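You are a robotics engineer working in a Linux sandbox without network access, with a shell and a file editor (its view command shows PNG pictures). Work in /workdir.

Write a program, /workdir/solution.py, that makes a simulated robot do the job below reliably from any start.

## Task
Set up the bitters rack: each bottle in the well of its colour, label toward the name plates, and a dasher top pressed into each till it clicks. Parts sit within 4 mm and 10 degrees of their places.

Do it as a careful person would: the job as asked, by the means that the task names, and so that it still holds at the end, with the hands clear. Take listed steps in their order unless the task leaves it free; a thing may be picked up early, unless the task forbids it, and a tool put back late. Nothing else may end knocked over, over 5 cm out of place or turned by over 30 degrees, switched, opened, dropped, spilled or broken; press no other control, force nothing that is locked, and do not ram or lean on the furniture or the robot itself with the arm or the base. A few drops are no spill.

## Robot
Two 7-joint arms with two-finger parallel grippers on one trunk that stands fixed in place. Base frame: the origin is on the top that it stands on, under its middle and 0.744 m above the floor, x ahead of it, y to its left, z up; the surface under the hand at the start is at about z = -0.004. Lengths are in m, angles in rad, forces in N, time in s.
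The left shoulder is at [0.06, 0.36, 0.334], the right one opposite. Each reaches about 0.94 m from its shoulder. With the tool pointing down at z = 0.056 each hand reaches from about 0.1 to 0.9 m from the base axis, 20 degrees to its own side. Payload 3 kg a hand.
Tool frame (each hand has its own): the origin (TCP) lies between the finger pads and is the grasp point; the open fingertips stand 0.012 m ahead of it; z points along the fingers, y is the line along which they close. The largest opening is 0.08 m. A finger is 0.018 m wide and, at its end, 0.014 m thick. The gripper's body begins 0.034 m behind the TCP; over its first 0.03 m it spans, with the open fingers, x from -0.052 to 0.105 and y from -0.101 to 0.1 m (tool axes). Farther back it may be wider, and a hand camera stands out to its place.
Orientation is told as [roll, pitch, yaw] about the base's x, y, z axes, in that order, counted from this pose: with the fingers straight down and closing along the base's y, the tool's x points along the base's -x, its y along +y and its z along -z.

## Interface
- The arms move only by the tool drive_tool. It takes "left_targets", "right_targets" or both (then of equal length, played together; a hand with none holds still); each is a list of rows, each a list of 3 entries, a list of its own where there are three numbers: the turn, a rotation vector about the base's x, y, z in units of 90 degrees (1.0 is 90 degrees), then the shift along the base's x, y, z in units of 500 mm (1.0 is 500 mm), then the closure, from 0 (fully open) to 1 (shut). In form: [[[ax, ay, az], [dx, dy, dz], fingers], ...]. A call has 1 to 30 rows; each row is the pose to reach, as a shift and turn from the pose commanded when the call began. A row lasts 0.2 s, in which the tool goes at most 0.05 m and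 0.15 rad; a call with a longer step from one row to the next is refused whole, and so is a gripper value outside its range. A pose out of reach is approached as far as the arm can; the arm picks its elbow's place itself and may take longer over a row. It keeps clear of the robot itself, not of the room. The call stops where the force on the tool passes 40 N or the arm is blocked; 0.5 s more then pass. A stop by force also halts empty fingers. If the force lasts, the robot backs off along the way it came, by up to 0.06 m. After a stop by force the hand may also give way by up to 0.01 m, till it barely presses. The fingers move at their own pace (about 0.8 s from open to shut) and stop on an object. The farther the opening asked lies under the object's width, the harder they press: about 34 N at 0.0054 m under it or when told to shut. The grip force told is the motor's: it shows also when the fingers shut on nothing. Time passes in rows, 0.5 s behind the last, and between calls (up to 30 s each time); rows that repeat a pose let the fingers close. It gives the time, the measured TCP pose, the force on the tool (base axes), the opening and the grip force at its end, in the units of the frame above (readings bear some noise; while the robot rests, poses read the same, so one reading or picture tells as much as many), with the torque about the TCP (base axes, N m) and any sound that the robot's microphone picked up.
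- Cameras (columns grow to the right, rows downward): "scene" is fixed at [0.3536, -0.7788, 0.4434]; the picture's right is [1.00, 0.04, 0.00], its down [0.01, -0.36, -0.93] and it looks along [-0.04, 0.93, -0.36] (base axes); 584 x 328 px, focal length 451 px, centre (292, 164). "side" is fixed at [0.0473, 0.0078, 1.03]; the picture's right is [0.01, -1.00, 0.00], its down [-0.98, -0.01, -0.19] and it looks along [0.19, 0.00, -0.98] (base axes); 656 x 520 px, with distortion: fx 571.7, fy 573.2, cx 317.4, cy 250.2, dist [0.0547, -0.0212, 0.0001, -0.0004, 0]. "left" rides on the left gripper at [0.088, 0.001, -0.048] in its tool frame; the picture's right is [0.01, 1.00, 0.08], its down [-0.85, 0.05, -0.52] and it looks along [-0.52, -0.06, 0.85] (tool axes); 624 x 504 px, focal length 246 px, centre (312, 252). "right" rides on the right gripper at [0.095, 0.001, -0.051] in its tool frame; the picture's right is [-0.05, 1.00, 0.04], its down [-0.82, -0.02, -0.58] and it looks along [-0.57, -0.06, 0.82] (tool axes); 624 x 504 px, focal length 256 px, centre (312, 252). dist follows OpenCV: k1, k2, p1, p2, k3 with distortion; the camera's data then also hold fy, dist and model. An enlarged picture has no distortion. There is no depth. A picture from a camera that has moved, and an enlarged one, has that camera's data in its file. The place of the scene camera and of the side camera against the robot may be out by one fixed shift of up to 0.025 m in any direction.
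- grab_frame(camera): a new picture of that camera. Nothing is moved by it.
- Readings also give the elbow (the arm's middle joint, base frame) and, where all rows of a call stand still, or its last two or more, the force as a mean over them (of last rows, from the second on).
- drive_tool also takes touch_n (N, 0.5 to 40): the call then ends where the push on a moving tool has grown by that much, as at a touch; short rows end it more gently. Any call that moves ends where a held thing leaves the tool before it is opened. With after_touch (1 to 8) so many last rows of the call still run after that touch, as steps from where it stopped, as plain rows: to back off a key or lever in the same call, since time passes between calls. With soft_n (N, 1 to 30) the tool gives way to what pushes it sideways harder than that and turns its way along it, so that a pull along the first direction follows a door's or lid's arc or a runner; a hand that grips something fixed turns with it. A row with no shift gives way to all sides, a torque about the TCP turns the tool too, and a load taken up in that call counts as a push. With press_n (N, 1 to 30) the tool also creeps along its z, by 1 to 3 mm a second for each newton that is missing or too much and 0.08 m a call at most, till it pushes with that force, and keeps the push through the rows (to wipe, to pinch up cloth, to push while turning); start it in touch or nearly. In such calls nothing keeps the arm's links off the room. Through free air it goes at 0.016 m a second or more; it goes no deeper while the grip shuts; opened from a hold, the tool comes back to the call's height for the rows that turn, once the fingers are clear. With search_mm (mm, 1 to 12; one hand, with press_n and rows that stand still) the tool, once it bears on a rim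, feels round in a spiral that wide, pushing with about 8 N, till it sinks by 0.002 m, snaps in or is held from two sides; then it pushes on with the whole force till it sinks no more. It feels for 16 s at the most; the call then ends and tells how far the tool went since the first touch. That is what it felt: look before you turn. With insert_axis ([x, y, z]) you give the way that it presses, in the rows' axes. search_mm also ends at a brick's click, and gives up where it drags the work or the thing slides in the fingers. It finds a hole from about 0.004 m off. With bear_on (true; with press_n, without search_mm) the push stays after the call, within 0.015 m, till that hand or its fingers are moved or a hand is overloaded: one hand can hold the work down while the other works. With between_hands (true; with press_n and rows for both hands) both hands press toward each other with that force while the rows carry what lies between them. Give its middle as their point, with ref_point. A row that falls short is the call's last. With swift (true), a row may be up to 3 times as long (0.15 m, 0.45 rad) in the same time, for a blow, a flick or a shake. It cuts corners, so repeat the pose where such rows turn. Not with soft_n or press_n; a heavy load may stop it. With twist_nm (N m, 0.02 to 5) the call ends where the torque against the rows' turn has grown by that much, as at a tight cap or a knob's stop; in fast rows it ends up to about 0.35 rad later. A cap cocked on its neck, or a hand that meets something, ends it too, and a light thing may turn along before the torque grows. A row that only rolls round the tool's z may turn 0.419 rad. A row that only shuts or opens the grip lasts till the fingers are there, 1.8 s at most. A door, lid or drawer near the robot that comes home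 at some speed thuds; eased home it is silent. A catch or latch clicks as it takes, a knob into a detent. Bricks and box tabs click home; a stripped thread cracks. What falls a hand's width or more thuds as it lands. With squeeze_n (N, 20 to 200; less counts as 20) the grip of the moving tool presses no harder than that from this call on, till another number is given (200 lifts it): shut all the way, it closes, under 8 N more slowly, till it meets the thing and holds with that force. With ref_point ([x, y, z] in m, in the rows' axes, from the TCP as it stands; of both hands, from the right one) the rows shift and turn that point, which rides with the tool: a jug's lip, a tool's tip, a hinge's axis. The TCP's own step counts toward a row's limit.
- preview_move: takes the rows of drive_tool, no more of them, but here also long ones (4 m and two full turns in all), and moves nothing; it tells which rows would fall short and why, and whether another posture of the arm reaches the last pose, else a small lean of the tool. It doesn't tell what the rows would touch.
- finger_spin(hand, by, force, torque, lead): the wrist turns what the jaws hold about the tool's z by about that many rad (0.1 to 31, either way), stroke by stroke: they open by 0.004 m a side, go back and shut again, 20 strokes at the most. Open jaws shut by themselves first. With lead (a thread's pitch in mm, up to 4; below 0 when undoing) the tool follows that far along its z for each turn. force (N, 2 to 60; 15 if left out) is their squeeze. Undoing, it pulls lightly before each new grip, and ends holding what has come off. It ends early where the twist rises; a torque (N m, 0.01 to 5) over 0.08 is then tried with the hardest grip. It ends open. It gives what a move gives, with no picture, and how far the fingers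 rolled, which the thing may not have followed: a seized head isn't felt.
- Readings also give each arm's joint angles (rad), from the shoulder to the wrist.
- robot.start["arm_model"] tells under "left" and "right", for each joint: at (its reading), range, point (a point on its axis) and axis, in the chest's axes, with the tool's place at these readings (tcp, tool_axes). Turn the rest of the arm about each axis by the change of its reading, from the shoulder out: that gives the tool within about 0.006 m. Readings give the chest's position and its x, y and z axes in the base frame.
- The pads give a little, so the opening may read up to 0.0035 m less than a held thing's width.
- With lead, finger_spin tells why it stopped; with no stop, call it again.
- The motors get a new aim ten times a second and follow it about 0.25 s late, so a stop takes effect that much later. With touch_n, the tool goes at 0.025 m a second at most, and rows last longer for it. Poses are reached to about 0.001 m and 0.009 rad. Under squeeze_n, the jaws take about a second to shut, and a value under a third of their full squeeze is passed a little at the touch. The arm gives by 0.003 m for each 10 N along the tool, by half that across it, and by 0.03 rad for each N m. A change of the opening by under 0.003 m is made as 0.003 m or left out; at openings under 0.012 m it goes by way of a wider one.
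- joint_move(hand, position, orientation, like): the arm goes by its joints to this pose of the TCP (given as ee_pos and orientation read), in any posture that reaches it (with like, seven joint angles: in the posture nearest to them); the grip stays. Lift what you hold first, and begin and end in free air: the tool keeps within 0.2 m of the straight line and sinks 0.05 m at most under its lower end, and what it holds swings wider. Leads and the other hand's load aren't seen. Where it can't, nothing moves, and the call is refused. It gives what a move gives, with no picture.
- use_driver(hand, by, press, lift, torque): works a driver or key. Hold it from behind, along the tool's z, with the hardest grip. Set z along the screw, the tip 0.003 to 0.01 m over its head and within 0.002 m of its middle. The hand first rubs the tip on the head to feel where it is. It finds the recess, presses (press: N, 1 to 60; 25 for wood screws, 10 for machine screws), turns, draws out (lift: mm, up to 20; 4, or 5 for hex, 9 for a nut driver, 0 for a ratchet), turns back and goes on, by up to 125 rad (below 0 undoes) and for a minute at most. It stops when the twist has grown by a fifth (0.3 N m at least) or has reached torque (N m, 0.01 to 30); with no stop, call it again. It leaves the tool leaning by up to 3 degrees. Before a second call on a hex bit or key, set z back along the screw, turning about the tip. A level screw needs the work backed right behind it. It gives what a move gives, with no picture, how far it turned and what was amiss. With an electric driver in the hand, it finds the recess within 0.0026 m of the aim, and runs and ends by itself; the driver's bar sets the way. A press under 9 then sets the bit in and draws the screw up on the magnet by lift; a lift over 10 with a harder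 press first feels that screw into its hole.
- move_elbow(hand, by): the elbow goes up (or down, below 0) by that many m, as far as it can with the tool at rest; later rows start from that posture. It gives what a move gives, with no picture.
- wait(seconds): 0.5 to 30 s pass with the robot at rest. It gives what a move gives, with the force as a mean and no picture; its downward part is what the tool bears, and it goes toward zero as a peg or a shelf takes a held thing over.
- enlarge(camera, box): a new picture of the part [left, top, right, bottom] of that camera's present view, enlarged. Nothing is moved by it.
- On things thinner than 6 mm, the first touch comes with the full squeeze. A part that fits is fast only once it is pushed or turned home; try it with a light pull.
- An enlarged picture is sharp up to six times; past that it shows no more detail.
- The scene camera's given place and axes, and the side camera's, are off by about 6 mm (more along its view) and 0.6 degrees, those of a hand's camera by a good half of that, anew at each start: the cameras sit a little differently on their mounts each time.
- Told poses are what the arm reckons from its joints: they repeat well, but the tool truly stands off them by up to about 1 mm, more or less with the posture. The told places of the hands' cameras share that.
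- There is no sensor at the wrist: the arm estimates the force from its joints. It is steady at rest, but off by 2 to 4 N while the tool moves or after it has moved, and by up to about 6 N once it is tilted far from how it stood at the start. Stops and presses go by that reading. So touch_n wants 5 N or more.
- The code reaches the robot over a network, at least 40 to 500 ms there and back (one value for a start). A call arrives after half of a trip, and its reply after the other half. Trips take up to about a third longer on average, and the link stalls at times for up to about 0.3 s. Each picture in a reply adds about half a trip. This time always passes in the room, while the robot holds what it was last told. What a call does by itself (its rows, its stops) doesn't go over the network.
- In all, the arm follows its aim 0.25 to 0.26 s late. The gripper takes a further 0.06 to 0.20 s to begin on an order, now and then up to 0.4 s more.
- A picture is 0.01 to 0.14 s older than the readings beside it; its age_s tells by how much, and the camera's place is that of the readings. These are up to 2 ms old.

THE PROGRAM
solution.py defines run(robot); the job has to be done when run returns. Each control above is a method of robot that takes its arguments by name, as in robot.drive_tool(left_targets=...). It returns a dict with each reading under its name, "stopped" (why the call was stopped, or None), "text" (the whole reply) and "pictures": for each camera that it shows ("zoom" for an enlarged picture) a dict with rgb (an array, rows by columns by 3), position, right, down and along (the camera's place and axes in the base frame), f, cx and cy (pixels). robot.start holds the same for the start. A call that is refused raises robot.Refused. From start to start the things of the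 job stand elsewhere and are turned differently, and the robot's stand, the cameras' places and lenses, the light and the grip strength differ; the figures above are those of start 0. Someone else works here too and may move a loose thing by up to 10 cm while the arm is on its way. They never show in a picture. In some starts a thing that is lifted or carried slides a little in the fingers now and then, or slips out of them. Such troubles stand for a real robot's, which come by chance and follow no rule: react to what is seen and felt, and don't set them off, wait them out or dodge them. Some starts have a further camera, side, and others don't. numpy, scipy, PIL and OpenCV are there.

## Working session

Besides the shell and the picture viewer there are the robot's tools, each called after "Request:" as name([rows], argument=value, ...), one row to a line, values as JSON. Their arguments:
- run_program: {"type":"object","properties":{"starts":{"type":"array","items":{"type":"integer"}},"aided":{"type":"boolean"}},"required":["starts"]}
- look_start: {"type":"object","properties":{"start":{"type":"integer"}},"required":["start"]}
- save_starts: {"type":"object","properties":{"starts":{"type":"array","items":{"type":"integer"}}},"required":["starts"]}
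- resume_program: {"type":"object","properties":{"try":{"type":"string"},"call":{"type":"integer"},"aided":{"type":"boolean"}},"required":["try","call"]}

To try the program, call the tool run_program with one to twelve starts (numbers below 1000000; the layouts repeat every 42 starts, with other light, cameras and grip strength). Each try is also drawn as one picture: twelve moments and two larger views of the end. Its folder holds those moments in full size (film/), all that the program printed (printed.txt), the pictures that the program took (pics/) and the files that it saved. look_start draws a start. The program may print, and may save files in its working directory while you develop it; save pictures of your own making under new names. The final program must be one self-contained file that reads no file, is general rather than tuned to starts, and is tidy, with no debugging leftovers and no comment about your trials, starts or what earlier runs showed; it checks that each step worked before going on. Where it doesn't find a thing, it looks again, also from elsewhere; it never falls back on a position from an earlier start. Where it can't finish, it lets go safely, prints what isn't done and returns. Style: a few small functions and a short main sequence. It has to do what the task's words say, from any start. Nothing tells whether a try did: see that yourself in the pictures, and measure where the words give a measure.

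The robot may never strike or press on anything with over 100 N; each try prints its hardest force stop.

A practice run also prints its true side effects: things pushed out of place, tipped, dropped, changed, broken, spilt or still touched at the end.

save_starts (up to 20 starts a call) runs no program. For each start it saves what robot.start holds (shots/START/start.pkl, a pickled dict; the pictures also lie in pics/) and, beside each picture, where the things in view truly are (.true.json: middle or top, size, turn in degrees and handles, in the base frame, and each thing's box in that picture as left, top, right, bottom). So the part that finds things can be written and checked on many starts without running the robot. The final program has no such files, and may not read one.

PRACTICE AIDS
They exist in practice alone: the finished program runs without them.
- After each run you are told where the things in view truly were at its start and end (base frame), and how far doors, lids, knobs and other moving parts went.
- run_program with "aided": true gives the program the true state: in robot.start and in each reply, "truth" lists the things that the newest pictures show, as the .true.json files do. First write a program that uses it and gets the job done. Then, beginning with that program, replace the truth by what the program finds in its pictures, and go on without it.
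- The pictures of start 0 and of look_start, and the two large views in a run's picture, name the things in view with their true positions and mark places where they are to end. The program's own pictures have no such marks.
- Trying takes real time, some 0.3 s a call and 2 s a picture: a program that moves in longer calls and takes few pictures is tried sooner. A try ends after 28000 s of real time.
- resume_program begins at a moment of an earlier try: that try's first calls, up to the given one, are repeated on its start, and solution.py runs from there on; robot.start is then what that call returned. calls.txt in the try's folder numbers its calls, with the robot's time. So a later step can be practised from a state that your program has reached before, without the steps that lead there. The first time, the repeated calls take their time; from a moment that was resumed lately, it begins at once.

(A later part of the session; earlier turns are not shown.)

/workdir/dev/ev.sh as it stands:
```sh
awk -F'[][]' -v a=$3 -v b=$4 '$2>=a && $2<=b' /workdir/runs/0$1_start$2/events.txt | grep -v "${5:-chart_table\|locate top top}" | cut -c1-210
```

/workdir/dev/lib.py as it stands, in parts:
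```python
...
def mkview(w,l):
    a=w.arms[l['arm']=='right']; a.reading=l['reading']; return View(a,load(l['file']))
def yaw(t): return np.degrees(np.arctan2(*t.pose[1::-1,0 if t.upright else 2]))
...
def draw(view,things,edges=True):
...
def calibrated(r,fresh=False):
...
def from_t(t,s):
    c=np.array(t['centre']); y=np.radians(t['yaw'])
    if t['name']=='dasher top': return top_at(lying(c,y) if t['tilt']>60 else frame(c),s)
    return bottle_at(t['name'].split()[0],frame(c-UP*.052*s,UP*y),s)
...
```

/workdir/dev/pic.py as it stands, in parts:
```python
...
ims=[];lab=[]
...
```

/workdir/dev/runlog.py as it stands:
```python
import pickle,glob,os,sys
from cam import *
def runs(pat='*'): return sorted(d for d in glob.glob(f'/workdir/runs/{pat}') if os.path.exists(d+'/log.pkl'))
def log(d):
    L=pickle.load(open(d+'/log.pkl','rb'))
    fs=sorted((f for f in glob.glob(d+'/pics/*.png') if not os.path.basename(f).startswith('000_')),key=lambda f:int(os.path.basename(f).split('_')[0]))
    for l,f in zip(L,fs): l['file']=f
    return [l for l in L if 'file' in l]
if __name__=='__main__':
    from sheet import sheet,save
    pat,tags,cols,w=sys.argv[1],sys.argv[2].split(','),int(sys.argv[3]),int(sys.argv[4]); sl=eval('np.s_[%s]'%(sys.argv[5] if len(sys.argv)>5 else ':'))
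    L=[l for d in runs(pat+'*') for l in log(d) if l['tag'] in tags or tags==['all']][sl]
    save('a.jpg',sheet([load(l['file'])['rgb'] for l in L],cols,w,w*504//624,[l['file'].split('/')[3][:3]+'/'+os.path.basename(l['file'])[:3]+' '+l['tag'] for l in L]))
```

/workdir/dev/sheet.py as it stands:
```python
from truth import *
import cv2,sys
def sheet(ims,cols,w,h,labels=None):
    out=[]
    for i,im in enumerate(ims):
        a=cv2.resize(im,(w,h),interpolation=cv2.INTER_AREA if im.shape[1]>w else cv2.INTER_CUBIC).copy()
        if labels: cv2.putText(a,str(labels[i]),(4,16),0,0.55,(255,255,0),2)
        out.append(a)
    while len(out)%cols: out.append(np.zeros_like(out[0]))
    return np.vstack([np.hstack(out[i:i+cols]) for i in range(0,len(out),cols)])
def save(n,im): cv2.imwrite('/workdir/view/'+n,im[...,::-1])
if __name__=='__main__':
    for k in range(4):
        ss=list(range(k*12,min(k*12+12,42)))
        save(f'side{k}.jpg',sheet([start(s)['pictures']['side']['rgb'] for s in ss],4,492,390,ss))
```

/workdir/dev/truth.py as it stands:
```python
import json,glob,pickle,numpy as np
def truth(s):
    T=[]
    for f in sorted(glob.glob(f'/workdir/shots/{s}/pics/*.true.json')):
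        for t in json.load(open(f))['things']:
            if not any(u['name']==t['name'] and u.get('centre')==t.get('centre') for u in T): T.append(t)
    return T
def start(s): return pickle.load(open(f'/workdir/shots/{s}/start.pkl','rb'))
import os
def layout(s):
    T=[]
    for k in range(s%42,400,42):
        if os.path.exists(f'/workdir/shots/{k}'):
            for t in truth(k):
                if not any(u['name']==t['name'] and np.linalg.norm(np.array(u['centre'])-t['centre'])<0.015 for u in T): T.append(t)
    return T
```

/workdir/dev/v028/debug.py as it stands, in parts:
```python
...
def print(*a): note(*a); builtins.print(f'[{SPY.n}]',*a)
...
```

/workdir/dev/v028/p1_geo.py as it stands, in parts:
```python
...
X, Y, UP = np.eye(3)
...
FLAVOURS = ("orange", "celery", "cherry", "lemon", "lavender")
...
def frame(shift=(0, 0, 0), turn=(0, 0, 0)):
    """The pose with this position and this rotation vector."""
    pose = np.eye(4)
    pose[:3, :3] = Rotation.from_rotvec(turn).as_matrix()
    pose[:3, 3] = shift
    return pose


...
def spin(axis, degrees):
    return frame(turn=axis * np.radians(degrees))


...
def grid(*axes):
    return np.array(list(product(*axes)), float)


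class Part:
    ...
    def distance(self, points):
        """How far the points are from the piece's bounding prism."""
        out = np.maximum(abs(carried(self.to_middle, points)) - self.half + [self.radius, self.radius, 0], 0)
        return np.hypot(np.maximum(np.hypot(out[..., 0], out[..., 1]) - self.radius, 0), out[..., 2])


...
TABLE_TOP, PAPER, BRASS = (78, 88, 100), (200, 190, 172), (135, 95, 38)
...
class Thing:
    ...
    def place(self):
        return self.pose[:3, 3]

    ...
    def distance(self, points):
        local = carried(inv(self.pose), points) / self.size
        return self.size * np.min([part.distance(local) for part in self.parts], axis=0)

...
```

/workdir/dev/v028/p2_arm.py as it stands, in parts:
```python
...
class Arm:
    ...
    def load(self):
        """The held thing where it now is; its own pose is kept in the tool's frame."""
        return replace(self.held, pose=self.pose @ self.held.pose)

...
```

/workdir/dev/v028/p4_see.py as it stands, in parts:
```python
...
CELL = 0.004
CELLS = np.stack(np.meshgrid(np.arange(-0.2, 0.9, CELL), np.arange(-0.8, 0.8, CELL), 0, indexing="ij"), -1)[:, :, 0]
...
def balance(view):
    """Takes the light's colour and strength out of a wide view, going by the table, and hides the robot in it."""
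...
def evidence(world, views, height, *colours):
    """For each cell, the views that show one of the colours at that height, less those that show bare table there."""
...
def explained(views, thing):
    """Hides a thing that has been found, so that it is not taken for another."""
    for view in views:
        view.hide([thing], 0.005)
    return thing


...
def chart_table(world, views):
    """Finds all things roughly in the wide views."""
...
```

View /workdir/view/a.jpg

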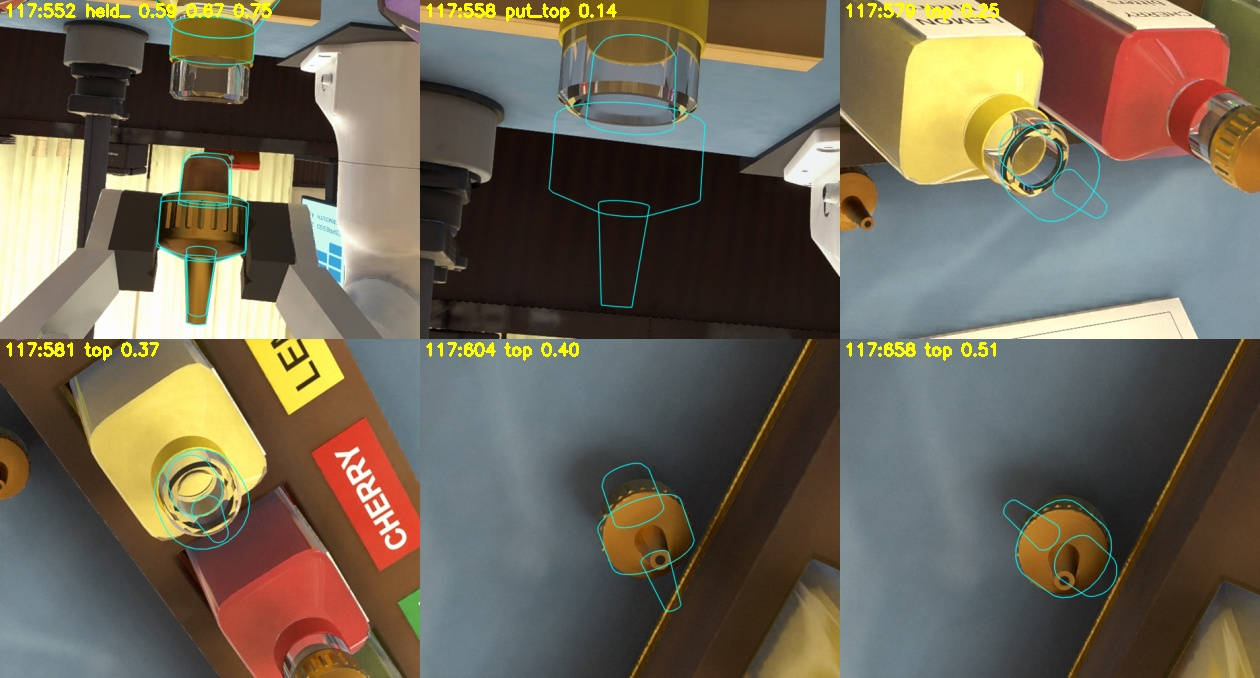

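```bash
cd /workdir/dev; export OMP_NUM_THREADS=1; cat lib.py; cat > x1.py <<'E'
from lib import *
for r in runs('01[89]*')+runs('02[0-46-9]*'):
    try: L=log(r)
    except Exception as e: continue
    for l in L:
        if l['tag'] in('top','re_top','held_') and l['fits'] and l['fits'][0][0]=='top' and l['truth']:
            P=l['fits'][0][2]; T=[u for u in l['truth'] if u['name']=='dasher top']
            if not T: continue
            u=min(T,key=lambda u:norm(P[:3,3]-u['centre']))
            if norm(P[:3,3]-u['centre'])>.02: continue
            tilts=[round(np.degrees(np.arccos(min(1,f[2][2,2])))) for f in l['fits'] if f[0]=='top']
            held=l['tag']=='held_'
            if (held and (u['tilt']>5 or max(tilts)>7)) or (not held and P[2,3]<.06 and (abs(u['tilt']-91)>4 or abs(tilts[0]-90)>4)):
                print(r[-12:],l['call'],l['tag'],'true',u['tilt'],'fit',tilts,[round(f[3],2) for f in l['fits'] if f[0]=='top'])
E
python3 x1.py; grep -h -A1 "since the first\|ince the first" /workdir/runs/02[0-46-9]*/events.txt | grep lower | cut -c1-60 | wc -l
```

```text
import sys,time,os
for f in ('p1_geo','p2_arm','p3_plan','p4_look','p4_see','p5_job'): exec(compile(open(f'/workdir/dev/{f}.py').read(),f'/workdir/dev/{f}.py','exec'))
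from truth import layout,start
from runlog import log,runs,load
from sheet import sheet,save
np.set_printoptions(precision=2,suppress=True,linewidth=200)
def blank(s=0):
    class R: pass
    R.start=start(s); return World([Arm(R,'left'),Arm(R,'right')],[])
def mkview(w,l):
    a=w.arms[l['arm']=='right']; a.reading=l['reading']; return View(a,load(l['file']))
def yaw(t): return np.degrees(np.arctan2(*t.pose[1::-1,0 if t.upright else 2]))
def centre(t): return t.point(UP*(.052 if t.parts is BOTTLE else 0)+Y*(.1 if t.parts is LEAFLET else 0))
def err(t,T,mod=360):
    c=[u for u in T if t.name.split()[0] in u['name']]
    if not c: return np.full(3,np.nan)
    u=min(c,key=lambda u:norm(u['centre']-centre(t))); return np.r_[(centre(t)-u['centre'])[:2]*1000,(yaw(t)-u['yaw']+mod/2)%mod-mod/2]
def draw(view,things,edges=True):
    im=view.rgb.copy(); im[np.isnan(view.tones[...,0])]//=2
    for t in things:
        for p in [k.part for k in t.looks] or t.parts[:1]:
            cv2.polylines(im,[np.int32(cv2.convexHull(np.float32(view.project(t.point(p.points))))*8)],True,(0,255,255),1,cv2.LINE_AA,3)
        if edges and t.looks:
            e=find_edges(view,t,.0025)
            for p,k in zip(e[2],e[3]): cv2.circle(im,tuple(np.int32(p.round()).tolist()),2,(255,255,255) if k>.5 else (0,0,0),-1)
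    return im
import pickle
def calibrated(r,fresh=False):
    L=log(r); w=blank(); f=r+'/cal.pkl'
    if os.path.exists(f) and not fresh:
        P,s,E=pickle.load(open(f,'rb')); w.rack=Thing('rack',RACK,P,s,looks=[Look(p,INKS[k],.9) for p,k in zip(PLATES,FLAVOURS)])
        for a,e in zip(w.arms,E): a.mount_error=e
        return w,L
    V=[mkview(w,l) for l in [l for l in L if l['tag']=='survey'][:6]]; chart_table(w,V); C=[mkview(w,l) for l in L if l['tag']=='calib']
    for v in V: balance(v)
    for v in V+C: v.hide([v.hand]).hide(w.bottles.values(),.008)
    calibrate(w,V+C); pickle.dump((w.rack.pose,w.size,[a.mount_error for a in w.arms]),open(f,'wb')); return w,L
def from_t(t,s):
    c=np.array(t['centre']); y=np.radians(t['yaw'])
    if t['name']=='dasher top': return top_at(lying(c,y) if t['tilt']>60 else frame(c),s)
    return bottle_at(t['name'].split()[0],frame(c-UP*.052*s,UP*y),s)
def picture(v,P): return cv2.remap(v.rgb,np.float32(v.project(P)),None,cv2.INTER_LINEAR)
def central(v,T,name,near=None):
    c=[t for t in T if name in t['name']]
    if near is not None: 
        c=[t for t in c if norm(t['centre']-near)<.04]; return min(c,key=lambda t:norm(t['centre']-near)) if c else None
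    return min(c,key=lambda t:norm(v.project(np.array([t['centre']]))[0]-np.array(v.rgb.shape[1::-1])/2)) if c else None
def cases(pat,tags,most=4):
    """yield (run,world,log entry,view,truth) ; at most `most` views per thing and place"""
    for r in sum((runs(p+'*') for p in pat.split(',')),[]):
        w,L=calibrated(r); n={}
        for l in L:
            if l['tag'] not in tags.split(',') or not l['truth']: continue
            b='bottle' in l['name']; u=central(None,l['truth'],l['name'].split()[0] if b else 'dasher top',l['guess'][:3]@[0,0,.052*b,1])
            if u is None: continue
            k=(l['tag'],u['name'],tuple(np.round(u['centre'],2))); n[k]=n.get(k,0)+1
            if n[k]>most: continue
            v=mkview(w,l); t=from_t(u,w.size); eye=v.told[None,:3,3]
            others=[from_t(o,w.size) for o in l['truth'] if o is not u and ('bottle' in o['name'] or 'top' in o['name'])]
            v.others=[o for o in others if o.distance(eye)<t.distance(eye)]
            yield r,w,l,v,u
/018_start12 246 top true 91 fit [62] [np.float32(0.65)]
/018_start12 410 top true 91 fit [62] [np.float32(0.61)]
/018_start12 429 top true 91 fit [62] [np.float32(0.66)]
/018_start12 449 top true 91 fit [62] [np.float32(0.66)]
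/018_start12 468 top true 91 fit [62] [np.float32(0.64)]
/018_start12 486 top true 91 fit [62] [np.float32(0.64)]
s/018_start9 54 top true 91 fit [62] [np.float32(0.81)]
s/018_start9 132 top true 91 fit [62] [np.float32(0.82)]
s/018_start9 266 top true 91 fit [62] [np.float32(0.8)]
s/018_start9 386 top true 91 fit [62] [np.float32(0.81)]
s/018_start9 450 top true 91 fit [62] [np.float32(0.78)]
/021_start32 269 top true 62 fit [62] [np.float64(0.73)]
/021_start32 347 top true 62 fit [62] [np.float64(0.75)]
/021_start32 355 re_top true 62 fit [62] [np.float64(0.69)]
/021_start32 381 top true 62 fit [62] [np.float64(0.73)]
/021_start32 385 re_top true 62 fit [62] [np.float64(0.73)]
/022_start24 485 top true 91 fit [62] [np.float64(0.61)]
/024_start88 293 held_ true 1 fit [0, 8] [np.float64(0.68), np.float64(0.69)]
/024_start88 477 held_ true 1 fit [0, 15] [np.float64(0.34), np.float64(0.39)]
/024_start88 510 top true 62 fit [62] [np.float64(0.72)]
/024_start88 513 re_top true 62 fit [62] [np.float64(0.73)]
/024_start94 476 held_ true 1 fit [0, 8] [np.float64(0.73), np.float64(0.73)]
/026_start86 393 held_ true 1 fit [0, 8] [np.float64(0.71), np.float64(0.71)]
/026_start86 450 held_ true 1 fit [0, 10] [np.float64(0.71), np.float64(0.73)]
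027_start104 193 top true 91 fit [62] [np.float64(0.62)]
027_start104 322 re_top true 91 fit [62] [np.float64(0.62)]
/027_start98 389 held_ true 7 fit [0, 6] [np.float64(0.63), np.float64(0.75)]
/027_start99 333 held_ true 9 fit [0, 8] [np.float64(0.61), np.float64(0.75)]
028_start110 469 held_ true 1 fit [0, 8] [np.float64(0.7), np.float64(0.75)]
028_start117 526 top true 67 fit [90] [np.float64(0.66)]
028_start117 530 re_top true 67 fit [90] [np.float64(0.59)]
028_start117 552 held_ true 23 fit [0, 14] [np.float64(0.59), np.float64(0.67)]
028_start117 600 top true 0 fit [90] [np.float64(0.31)]
028_start117 604 top true 0 fit [90] [np.float64(0.4)]
028_start117 656 top true 0 fit [90] [np.float64(0.28)]
028_start117 658 top true 0 fit [62] [np.float64(0.51)]
028_start117 678 top true 0 fit [90] [np.float64(0.32)]
028_start117 682 top true 0 fit [62] [np.float64(0.49)]
028_start117 702 top true 0 fit [90] [np.float64(0.32)]
028_start117 706 top true 0 fit [62] [np.float64(0.48)]
028_start117 726 top true 0 fit [90] [np.float64(0.3)]
028_start117 730 top true 0 fit [62] [np.float64(0.47)]
028_start117 751 top true 0 fit [90] [np.float64(0.31)]
028_start117 755 top true 0 fit [62] [np.float64(0.48)]
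028_start117 778 top true 0 fit [90] [np.float64(0.32)]
028_start117 782 top true 0 fit [62] [np.float64(0.49)]
028_start117 804 top true 0 fit [90] [np.float64(0.32)]
028_start117 807 top true 0 fit [62] [np.float64(0.5)]
32
```

```bash
cd /workdir/dev; python3 - <<'E'
import glob,re
import numpy as np
A=[]
for f in sorted(glob.glob('/workdir/runs/02[0-46-9]*/events.txt')):
    E=open(f).read().split('\n')
    for i,l in enumerate(E):
        if '] lower ' in l and any('held_ top' in x for x in E[i-6:i]):
            v=eval(l.split('lower ')[1]); s=any('ince the first' in x for x in E[i-2:i])
            nxt=[x for x in E[i:i+5] if 'put_top' in x]
            A.append(v)
            if s or np.hypot(*v[:2])>1.5 or v[2]>1.2: print(f[14:26],v,s,nxt and nxt[0].split()[4], re.findall(r"touch': (.*?\])",' '.join(E[i-2:i])))
A=np.array(A); print(len(A),A.mean(0),A.std(0))
E
sh ev.sh 28 109 369 660 zzz
```

```text
024_start86/ [4.1, 0.4, -0.2] True 0.74 ['[0.0026, 0.0002, 0.0002]']
024_start86/ [1.3, -1.9, -0.6] True 0.69 ['[0.0012, -0.001, -0.0087]']
024_start89/ [-2.7, 0.1, -0.6] True 0.73 ['[-0.0033, 0.0004, -0.0103]']
026_start86/ [1.2, -2.0, 0.5] True 0.69 ['[0.0011, -0.002, -0.0098]']
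027_start104 [0.1, 0.4, 2.1] False 0.54 []
027_start106 [-1.8, 0.6, -1.0] True 0.70 ['[-0.0023, 0.0007, -0.0096]']
028_start109 [-0.1, 0.5, 1.5] False 0.67 []
028_start117 [4.8, 1.4, 1.9] True 0.14 ['[0.0043, 0.0019, -0.0064]']
184 [ 0.23695652  0.02119565 -0.53369565] [0.63085818 0.42482309 0.60375225]
[369] ! drive_tool left stopped in row 6 (left hand): the held thing left the tool; the commanded pose is now the  {'heard': 'thud'}
[369] Setback: the top left the fingers.
[387] chart_table [5.7, 8.8, 6.7, 5.9, 3.7, 0.9, 0.7, 0.7, 0.4, 0.4] tops 5
[390] locate top top 0.77 [-2.1 -5.1  0. ] [   0.    -0.  -144.2]
[395] locate top top 0.20 [0. 0. 0.] [0. 0. 0.]
[401] locate top top 0.26 [0. 0. 0.] [0. 0. 0.]
[405] locate top top 0.72 [2.6 4.  0. ] [  0.    0.  -10.3]
[407] locate top top 0.40 [1.6 2.3 0. ] [   0.     0.  -105.8]
[409] locate top top 0.28 [0. 0. 0.] [0. 0. 0.]
[411] locate top top 0.03 [0. 0. 0.] [0. 0. 0.]
[413] locate top top 0.18 [0. 0. 0.] [0. 0. 0.]
[417] locate top top 0.21 [0. 0. 0.] [0. 0. 0.]
[419] locate top top 0.25 [0. 0. 0.] [0. 0. 0.]
[421] locate top top 0.16 [0. 0. 0.] [0. 0. 0.]
[423] locate top top 0.25 [0. 0. 0.] [0. 0. 0.]
[425] locate top top 0.21 [0. 0. 0.] [0. 0. 0.]
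[427] locate top top 0.27 [0. 0. 0.] [0. 0. 0.]
[427] Setback: no posture of the arm reaches there.
[446] chart_table [5.8, 8.8, 6.7, 6.0, 4.8, 0.9, 0.8, 0.7, 0.7, 0.7, 0.5, 0.5] tops 8
[449] locate top top 0.78 [-2.  -5.1  0. ] [  -0.    -0.  -144.3]
[453] locate top top 0.38 [-7.2 -7.2  0. ] [  0.    0.  -86.6]
[456] locate top top 0.39 [-0.7  9.5  0. ] [ -0.   -0.  150.1]
[461] locate top top 0.00 [0. 0. 0.] [0. 0. 0.]
[463] locate top top 0.00 [0. 0. 0.] [0. 0. 0.]
[466] locate top top 0.26 [0. 0. 0.] [0. 0. 0.]
[468] locate top top 0.39 [-10.9   3.9   0. ] [ 0.  -0.  53.9]
[471] locate top top 0.35 [5.8 0.8 0. ] [ -0.    0.  -14.5]
[473] locate top top 0.37 [ -7.6 -18.2   0. ] [  0.    0.  -57.2]
[476] locate top top 0.36 [-6.8  4.1  0. ] [  0.   -0.  -92.4]
[478] locate top top 0.46 [ 2.9 -4.2  0. ] [ -0.    0.  164.4]
[481] locate top top 0.34 [-2.1  1.7  0. ] [ 0.  0. -4.]
[483] locate top top 0.32 [11.3 -7.2  0. ] [ -0.    0.  105.8]
[485] locate top top 0.36 [-8.9  3.9  0. ] [ 0.  -0.  58.6]
[488] locate top top 0.39 [ 5.8 -2.1  0. ] [   0.     0.  -151.2]
[492] locate top top 0.18 [0. 0. 0.] [0. 0. 0.]
[494] locate top top 0.26 [0. 0. 0.] [0. 0. 0.]
[499] locate top top 0.19 [0. 0. 0.] [0. 0. 0.]
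[501] locate top top 0.24 [0. 0. 0.] [0. 0. 0.]
[503] locate top top 0.22 [0. 0. 0.] [0. 0. 0.]
[505] locate top top 0.28 [0. 0. 0.] [0. 0. 0.]
[505] Setback: no posture of the arm reaches there.
[523] chart_table [5.9, 8.5, 6.7, 6.2, 4.8, 1.1, 1.0, 0.9, 0.8, 0.7, 0.6, 0.5] tops 8
[526] locate top top 0.84 [-2.  -5.4  0. ] [   0.    -0.  -144.3]
[530] locate top top 0.32 [8.6 1.  0. ] [  -0.    -0.  -128.5]
[533] locate top top 0.32 [-6.7 -4.8  0. ] [ -0.    0.  -11.6]
[536] locate top top 0.36 [ 3.6 -9.   0. ] [ -0.    0.  -15.8]
[539] locate top top 0.35 [-4.2 -0.1  0. ] [  0.   0. 162.]
[541] locate top top 0.33 [2.  0.3 0. ] [ 0.  -0.  52.5]
[543] locate top top 0.40 [ -8.  -11.5   0. ] [ -0.   -0.  111.3]
[546] locate top top 0.30 [ 11.5 -17.8   0. ] [  0.    0.  176.6]
[550] locate top top 0.43 [-18.9   7.6   0. ] [  0.   -0.  -91.4]
[552] locate top top 0.49 [-9.5 11.7  0. ] [  0.    0.  -20.7]
[552] Setback: no posture of the arm reaches there.
[570] chart_table [6.1, 8.1, 6.8, 6.1, 3.6, 1.5, 1.3, 1.3, 1.2, 0.9, 0.8, 0.7] tops 8
[573] locate top top 0.81 [-2.  -5.1  0. ] [   0.    -0.  -144.3]
[577] locate top top 0.40 [-10.1   1.8   0. ] [ -0.   -0.  -92.2]
[580] locate top top 0.40 [11.7 -3.9  2. ] [-27.9   1.9  -3.4]
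[582] locate top top 0.29 [0. 0. 0.] [0. 0. 0.]
[584] locate top top 0.33 [ 3.4 -1.6  0. ] [ 0.  0. 85.]
[587] locate top top 0.37 [ 1.1 -7.9  0. ] [ -0.    0.  -13.1]
[590] locate top top 0.32 [ 9.8 -4.7  0. ] [ 0.   0.  -2.5]
[592] locate top top 0.32 [ 5.9 -3.4  0. ] [ 0.  -0.  82.3]
[597] locate top top 0.33 [-13.3   6.4   0. ] [ -0.   -0.  -10.4]
[602] locate top top 0.23 [0. 0. 0.] [0. 0. 0.]
[605] locate top top 0.33 [-2.9 -0.5  0. ] [  0.   -0.  -88.6]
[607] locate top top 0.19 [0. 0. 0.] [0. 0. 0.]
[609] locate top top 0.19 [0. 0. 0.] [0. 0. 0.]
[614] locate top top 0.02 [0. 0. 0.] [0. 0. 0.]
[616] locate top top 0.01 [0. 0. 0.] [0. 0. 0.]
[618] locate top top 0.19 [0. 0. 0.] [0. 0. 0.]
[620] locate top top 0.26 [0. 0. 0.] [0. 0. 0.]
[625] locate top top 0.17 [0. 0. 0.] [0. 0. 0.]
[627] locate top top 0.32 [-3.5  0.8  0. ] [0. 0. 0.]
[629] locate top top 0.22 [0. 0. 0.] [0. 0. 0.]
[631] locate top top 0.31 [0.1 0.2 0. ] [ 0.  0. -0.]
[631] Setback: no posture of the arm reaches there.
[648] chart_table [5.9, 8.9, 7.0, 6.2, 4.8, 4.1, 3.6, 0.0] tops 3
[651] locate top top 0.78 [-2.  -5.2  0. ] [  -0.    -0.  -144.2]
[655] locate top top 0.79 [-1.8  0.1  0. ] [  -0.    -0.  -122.8]
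[659] locate top top 0.75 [2.5 0.1 0. ] [ -0.    0.  -10.3]
[659] plan top [0.531 0.264 0.006] left [-0.37  0.83  0.64  1.78 -0.42  1.37  0.31]
```

```bash
cd /workdir/dev; export OMP_NUM_THREADS=1; grep chart_table ../runs/028_start109/events.txt; cat > x2.py <<'E'
from lib import *
r=runs('028_start109')[0]; w,L=calibrated(r,True)
print([ (t['name'],t['centre'],t['yaw']) for t in layout(109%42) if t['name'] in('leaflet','dasher block')])
S=[l for l in L if l['tag']=='survey']; ims=[];lab=[]
for k in range(0,len(S),6):
    if S[k]['call']>300: w.racked=set(FLAVOURS)
    V=[mkview(w,l) for l in S[k:k+6]]; chart_table(w,V)
    print(S[k]['call'],'rack',w.rack.place,round(yaw(w.rack)),[(f.name,f.place[:2],round(yaw(f))) for f in w.fixtures],[t.place[:2] for t in w.loose_tops])
    if k==12:
        for v,l in zip(V,S[k:k+6]): ims.append(draw(v,w.fixtures[:2]+w.loose_tops,False)); lab.append(str(l['call']))
save(sheet(ims,3,620,lab)) if 0 else None
import inspect; print(inspect.signature(sheet),inspect.signature(save))
import pickle; pickle.dump((ims,lab),open('/tmp/i.pkl','wb'))
E
python3 x2.py; cat pic.py
```

```text
[19] chart_table [0.6, 7.3, 10.9, 6.6, 5.9, 3.9, 2.6, 3.6, 2.6, 3.5, 2.3, 2.8, 1.7, 1.9, 1.4, 4.6, 4.1, 3.6, 2.9, 2.7, 0.3] tops 5
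[40] chart_table [7.7, 11.7, 7.0, 6.4, 4.3, 2.8, 4.1, 2.8, 3.7, 2.8, 2.9, 1.9, 2.0, 1.5, 5.0, 4.7, 4.3, 3.1, 3.1, 0.0] tops 5
[111] chart_table [7.0, 10.3, 6.9, 6.4, 5.0, 2.9, 3.9, 2.8, 3.9, 2.8, 3.5, 2.8, 5.0, 4.8, 4.4, 4.0, 3.1, 0.0] tops 5
[387] chart_table [5.7, 8.8, 6.7, 5.9, 3.7, 0.9, 0.7, 0.7, 0.4, 0.4] tops 5
[446] chart_table [5.8, 8.8, 6.7, 6.0, 4.8, 0.9, 0.8, 0.7, 0.7, 0.7, 0.5, 0.5] tops 8
[523] chart_table [5.9, 8.5, 6.7, 6.2, 4.8, 1.1, 1.0, 0.9, 0.8, 0.7, 0.6, 0.5] tops 8
[570] chart_table [6.1, 8.1, 6.8, 6.1, 3.6, 1.5, 1.3, 1.3, 1.2, 0.9, 0.8, 0.7] tops 8
[648] chart_table [5.9, 8.9, 7.0, 6.2, 4.8, 4.1, 3.6, 0.0] tops 3
[765] chart_table [5.7, 8.6, 6.7, 6.0, 1.6, 1.4, 1.0, 0.8, 0.8, 0.7, 0.7, 0.6] tops 8
[784] chart_table [5.8, 9.0, 6.5, 5.8, 1.2, 1.0, 0.9, 0.8, 0.8, 0.8, 0.8, 0.7] tops 8
[826] chart_table [5.9, 8.6, 6.7, 5.9, 1.5, 1.4, 1.3, 1.0, 0.8, 0.8, 0.8, 0.7] tops 8
[849] chart_table [6.0, 10.5, 7.0, 6.1, 2.5, 0.0] tops 1
[('leaflet', [0.679, 0.164, 0.134], -107.0), ('dasher block', [0.284, 0.107, 0.004], -101.0)]
8 rack [ 0.39  0.1  -0.  ] -100 [('leaflet', array([0.58, 0.19]), -106), ('block', array([0.28, 0.11]), 78), ('walls', array([0.4 , 0.15]), -10)] [array([0.3 , 0.29]), array([ 0.16, -0.06]), array([0.23, 0.3 ]), array([0.53, 0.26]), array([0.52, 0.16])]
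99 rack [ 0.39  0.1  -0.  ] -100 [('leaflet', array([0.58, 0.19]), -106), ('block', array([0.28, 0.1 ]), 78), ('walls', array([0.4 , 0.15]), -10)] [array([0.3 , 0.29]), array([ 0.16, -0.06]), array([0.23, 0.3 ]), array([0.53, 0.26]), array([0.51, 0.1 ])]
375 rack [ 0.39  0.1  -0.  ] -100 [('leaflet', array([0.33, 0.09]), -100), ('block', array([0.28, 0.11]), 78), ('walls', array([0.4 , 0.15]), -10)] [array([0.3 , 0.29]), array([0.6 , 0.07]), array([0.53, 0.26]), array([0.68, 0.35]), array([ 0.76, -0.09])]
434 rack [ 0.39  0.1  -0.  ] -100 [('leaflet', array([0.33, 0.1 ]), -98), ('block', array([0.28, 0.11]), 78), ('walls', array([0.4 , 0.15]), -10)] [array([0.3 , 0.29]), array([0.7 , 0.12]), array([0.77, 0.37]), array([0.74, 0.24]), array([0.75, 0.15]), array([0.71, 0.04]), array([0.73, 0.07]), array([0.68, 0.01])]
511 rack [ 0.39  0.1  -0.  ] -100 [('leaflet', array([0.34, 0.1 ]), -100), ('block', array([0.28, 0.11]), 78), ('walls', array([0.4 , 0.15]), -10)] [array([0.3 , 0.29]), array([0.73, 0.04]), array([0.74, 0.08]), array([0.75, 0.13]), array([0.77, 0.28]), array([0.71, 0.12]), array([0.74, 0.24]), array([0.76, 0.18])]
558 rack [ 0.39  0.1  -0.  ] -100 [('leaflet', array([0.33, 0.09]), -100), ('block', array([0.28, 0.11]), 78), ('walls', array([0.4 , 0.15]), -10)] [array([0.3 , 0.29]), array([0.72, 0.01]), array([ 0.71, -0.03]), array([0.72, 0.06]), array([ 0.7 , -0.07]), array([0.74, 0.14]), array([ 0.7 , -0.12]), array([0.82, 0.39])]
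637 rack [ 0.39  0.1  -0.  ] -100 [('leaflet', array([0.66, 0.13]), -100), ('block', array([0.28, 0.11]), 78), ('walls', array([0.4 , 0.15]), -10)] [array([0.3 , 0.29]), array([ 0.32, -0.11]), array([0.53, 0.26])]
753 rack [ 0.39  0.1  -0.  ] -100 [('leaflet', array([0.66, 0.13]), -100), ('block', array([0.28, 0.11]), 78), ('walls', array([0.4 , 0.15]), -10)] [array([ 0.61, -0.16])]
773 rack [ 0.39  0.1  -0.  ] -100 [('leaflet', array([0.33, 0.08]), -100), ('block', array([0.28, 0.11]), 78), ('walls', array([0.4 , 0.15]), -10)] [array([0.74, 0.15]), array([0.78, 0.38]), array([0.7 , 0.12]), array([ 0.61, -0.16]), array([0.72, 0.06]), array([0.71, 0.02]), array([ 0.7 , -0.02]), array([0.72, 0.22])]
814 rack [ 0.39  0.1  -0.  ] -100 [('leaflet', array([0.33, 0.1 ]), -100), ('block', array([0.28, 0.11]), 78), ('walls', array([0.4 , 0.15]), -10)] [array([0.72, 0.06]), array([0.74, 0.15]), array([0.77, 0.37]), array([ 0.61, -0.16]), array([ 0.71, -0.07]), array([ 0.7, -0.1]), array([0.73, 0.1 ]), array([0.74, 0.26])]
838 rack [ 0.39  0.1  -0.  ] -100 [('leaflet', array([0.66, 0.12]), -98), ('block', array([0.28, 0.11]), 78), ('walls', array([0.4 , 0.15]), -10)] [array([ 0.61, -0.17])]
(ims, cols, w, h, labels=None) (n, im)
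from lib import *
# pic.py cols w run:call,call ... (draws the logged fits)
ims=[];lab=[]
for a in sys.argv[3:]:
    r,c=a.split(':'); r=r.split('/'); w,L=calibrated(f'/workdir/runs/{int(r[0]):03d}_start{r[1]}')
    for l in L:
        if str(l['call']) in c.split(','):
            T=[replace(w.rack,pose=P) if n=='rack' else top_at(P,w.size) if n=='top' else bottle_at(n.split()[0],P,w.size) for n,_,P,_ in l['fits']]
            ims.append(draw(mkview(w,l),T,False)); lab.append(f"{r[1]}:{l['call']} {l['tag']} "+' '.join('%.2f'%f[3] for f in l['fits']))
W=int(sys.argv[2]); save('a.jpg',sheet(ims,int(sys.argv[1]),W,W*504//624,lab))
```

```bash
cd /workdir/dev; export OMP_NUM_THREADS=1; cat > x3.py <<'E'
from lib import *
part=int(sys.argv[1]); out=[]
def spy(world,views):
    box=np.s_[100:275,50:350]
    ch=[evidence(world, views, h, PAPER) for h in (0.007,0.12,0.25)]+[evidence(world, views, h) for h in (0,0.03)]
    cur['charts']=np.float16([c[box] for c in ch]); cur['size']=world.size
    raise StopIteration
find_leaflet=spy
for r in (runs('02[2478]*'))[part::2]:
    s=int(r.split('start')[1]); w,L=calibrated(r); S=[l for l in L if l['tag']=='survey']
    groups=[S[k:k+6] for k in range(len(S)-5) if [l['arm'][0] for l in S[k:k+6]]==list('lllrrr')]
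    for g in groups[:4]:
        T=[u for l in g for u in l['truth'] or []]; V=[balance(mkview(w,l)) for l in g]
        explained(V,w.rack)
        for u in {(u['name'],tuple(u['centre'])):u for u in T}.values():
            if ('bottle' in u['name'] or u['name']=='dasher top') and w.rack.distance(np.array([u['centre'][:2]+[.02]]))[0]<.001: explained(V,from_t(u,w.size))
        cur=dict(run=r[-12:],call=g[0]['call'],true=[u for u in T if u['name']=='leaflet'][0],rack=w.rack.pose)
        try: spy(w,V)
        except StopIteration: out.append(cur)
pickle.dump(out,open(f'/tmp/leaf{part}.pkl','wb')); print(len(out))
E
(timeout 560 python3 x3.py 0 & timeout 560 python3 x3.py 1; wait) 2>&1 | tail
```

```text
54
43
```

```bash
cd /workdir/dev; export OMP_NUM_THREADS=1; cat > x4.py <<'E'
from lib import *
D=pickle.load(open(f'/tmp/leaf{sys.argv[1]}.pkl','rb')); box=np.s_[100:275,50:350]; C=CELLS[box]
across=np.linspace(-0.2,0.2,9)
pts=[grid(across,[h*.625]) for h in (0.007,.12,.25)]+[grid(across,[-.01]),grid((-.235,.235),[.02])]
ok=(C[...,0]>.3)&(C[...,0]<.72)&(abs(C[...,1])<.35)
R=[]
for d in D:
    ch=np.float32(d['charts']); u=d['true']; t=(frame(u['centre'])@spin(UP,u['yaw']))[:3]@[0,-.103,0,1]; near=norm((C-t)[...,:2],axis=2)
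    row=[]
    for name,cs,comb in (('A',ch,sum),('B',[*ch[:3],np.minimum(ch[3],1.5),np.minimum(ch[4],1.5)],sum),('C',np.minimum(ch,1),sum),('D',np.arcsinh(2*ch),sum)):
        best=np.full(near.shape,-99.); bt=best.copy()
        for turn in range(-140,-39,2):
            sc=0
            for c,p in zip(cs,pts):
                sh=np.int32((p*d['size']@spin(UP,turn)[:2,:2].T/CELL).round()); sc=sc+sum(np.roll(c,-k,(0,1)) for k in sh)/len(sh)
            bt[sc>best]=turn; best=np.maximum(best,sc)
        best[~ok]=-99; i=np.unravel_index(best.argmax(),best.shape)
        e=spin(UP,-u['yaw'])[:2,:2]@(C[i]-t)[:2]*1000
        row.append((*e,bt[i]-u['yaw'],best[near<.03].max()/best[near>.07].max()))
    R.append(row)
    if min(x[3] for x in row)<1.1 or max(np.hypot(*x[:2]) for x in row)>22: print(d['run'],d['call'],np.round(row,2).ravel())
R=np.array(R); print(R.mean(0),R.std(0),R[...,3].min(0),abs(R).max(0),sep='\n')
E
(python3 x4.py 0 >/tmp/o0 & python3 x4.py 1 >/tmp/o1; wait); cat /tmp/o0 /tmp/o1
```

```text
/022_start36 8 [ 12.5   17.21   1.     1.13  -7.57  20.86  -1.     1.37 -11.57  20.79  -1.     1.28 -11.5   16.79  -1.     1.34]
/024_start86 223 [ 4.41  6.53  1.    1.03  9.21  9.53  1.    1.22  5.31 10.43 -1.    1.25 -4.28  4.44 -1.    1.16]
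/024_start95 8 [-15.03  -2.83   0.     1.05  22.91  -3.11   0.     1.1   19.11  -4.35   0.     1.15  17.87  -0.55   0.     1.07]
/024_start95 118 [10.26 -3.02  0.    1.04 10.26 -3.02  0.    1.09 12.83  2.02 -2.    1.11 12.83  2.02  0.    1.07]
/024_start95 163 [ 10.26  -3.02   0.     1.05  19.11  -4.35   0.     1.11 -16.27   0.98  -2.     1.15  19.11  -4.35   0.     1.1 ]
/024_start95 207 [14.07 -1.78  0.    1.08 35.56 -3.21  0.    1.13  9.03  0.79  0.    1.13 14.07 -1.78  0.    1.1 ]
/027_start98 216 [ 25.21   8.57   0.     1.24 -11.95  15.12  -2.     1.31 -11.95  15.12  -2.     1.23 -11.95  15.12  -2.     1.32]
/027_start98 525 [ -5.25   9.21   0.     1.17 -24.58  14.34  -2.     1.28 -11.95  15.12  -2.     1.17 -11.95  15.12  -2.     1.33]
028_start110 100 [-24.93  -2.56   0.     1.09  -0.61  -1.94   0.     1.25  -0.61  -1.94   0.     1.38  -0.61  -1.94   0.     1.16]
[[ 0.94  6.61 -0.16  1.25]
 [-0.69  7.59 -0.3   1.32]
 [ 0.06  7.77 -0.16  1.27]
 [-0.49  6.94 -0.3   1.3 ]]
[[8.62 6.31 0.8  0.12]
 [9.82 6.88 0.93 0.11]
 [7.91 6.68 1.14 0.09]
 [7.32 6.42 0.82 0.1 ]]
[1.03 1.09 1.11 1.07]
[[25.21 17.21  2.    1.44]
 [35.56 20.86  2.    1.55]
 [19.11 20.79  2.    1.45]
 [19.11 16.79  2.    1.46]]
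/022_start24 367 [27.    0.96 -1.    1.11  3.09 -1.13  1.    1.17 -0.9  -1.48 -1.    1.33 -0.9  -1.48 -1.    1.21]
/022_start24 417 [-21.17   0.77   1.     1.07   3.09  -1.13   1.     1.23  -0.9   -1.48   1.     1.38  -0.9   -1.48  -1.     1.18]
/022_start24 435 [-0.9  -1.48 -1.    1.1   3.09 -1.13  1.    1.27  7.07 -0.78  1.    1.35 -0.9  -1.48 -1.    1.24]
/022_start35 9 [-12.     7.24   1.     1.11 -16.42  15.02  -1.     1.22  11.54  16.49   3.     1.32  11.54  16.49   3.     1.24]
/022_start39 8 [ -1.71   5.01   1.     1.41  -9.71   5.15  -1.     1.49 -17.57  13.29  -1.     1.36  -1.71   5.01   1.     1.4 ]
/024_start94 8 [-18.    13.     0.     1.38 -18.    13.     0.     1.28   6.    21.     0.     1.17 -18.    13.     0.     1.38]
/024_start94 104 [-18.    13.     0.     1.35  30.    13.     0.     1.32   2.    21.     0.     1.23 -18.    13.     0.     1.37]
/027_start96 9 [24.34  7.79  0.    1.26 24.2  11.79  0.    1.36  0.07 14.95 -2.    1.43  0.21 10.95  0.    1.37]
028_start109 8 [  5.7    2.27   1.     1.14  -6.94   2.58   1.     1.07 -28.41   4.38  -1.     1.07  -1.95  -0.07   1.     1.08]
028_start109 99 [ 1.88  1.1   1.    1.08 -6.94  2.58  1.    1.16  1.88  1.1   1.    1.17  1.88  1.1   1.    1.18]
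028_start109 375 [ 175.01 -209.49    7.      0.95   -3.12    3.75    1.      1.14   -8.33   48.17   -7.      1.1    -3.12    3.75    1.      1.13]
028_start109 434 [  79.25 -317.63    2.      0.93   -9.92    3.77    0.      1.16  -10.61    7.71    0.      1.16   -5.29    0.53    0.      1.12]
028_start119 8 [ -8.01   7.45   1.     1.08 -20.2   10.82   1.     1.32  -4.43  15.65   1.     1.27  -8.22  11.44   1.     1.26]
[[ 3.91 -4.16 -0.04  1.24]
 [-0.93  6.53  0.04  1.3 ]
 [-2.6   8.53 -0.3   1.29]
 [-2.09  6.09 -0.22  1.29]]
[[27.1  52.15  1.26  0.11]
 [ 8.65  4.84  0.84  0.09]
 [ 7.75  8.55  1.45  0.07]
 [ 5.39  5.43  0.85  0.08]]
[0.93 1.07 1.07 1.08]
[[175.01 317.63   7.     1.52]
 [ 30.    16.1    2.     1.62]
 [ 28.41  48.17   7.     1.43]
 [ 18.    16.49   3.     1.44]]
```

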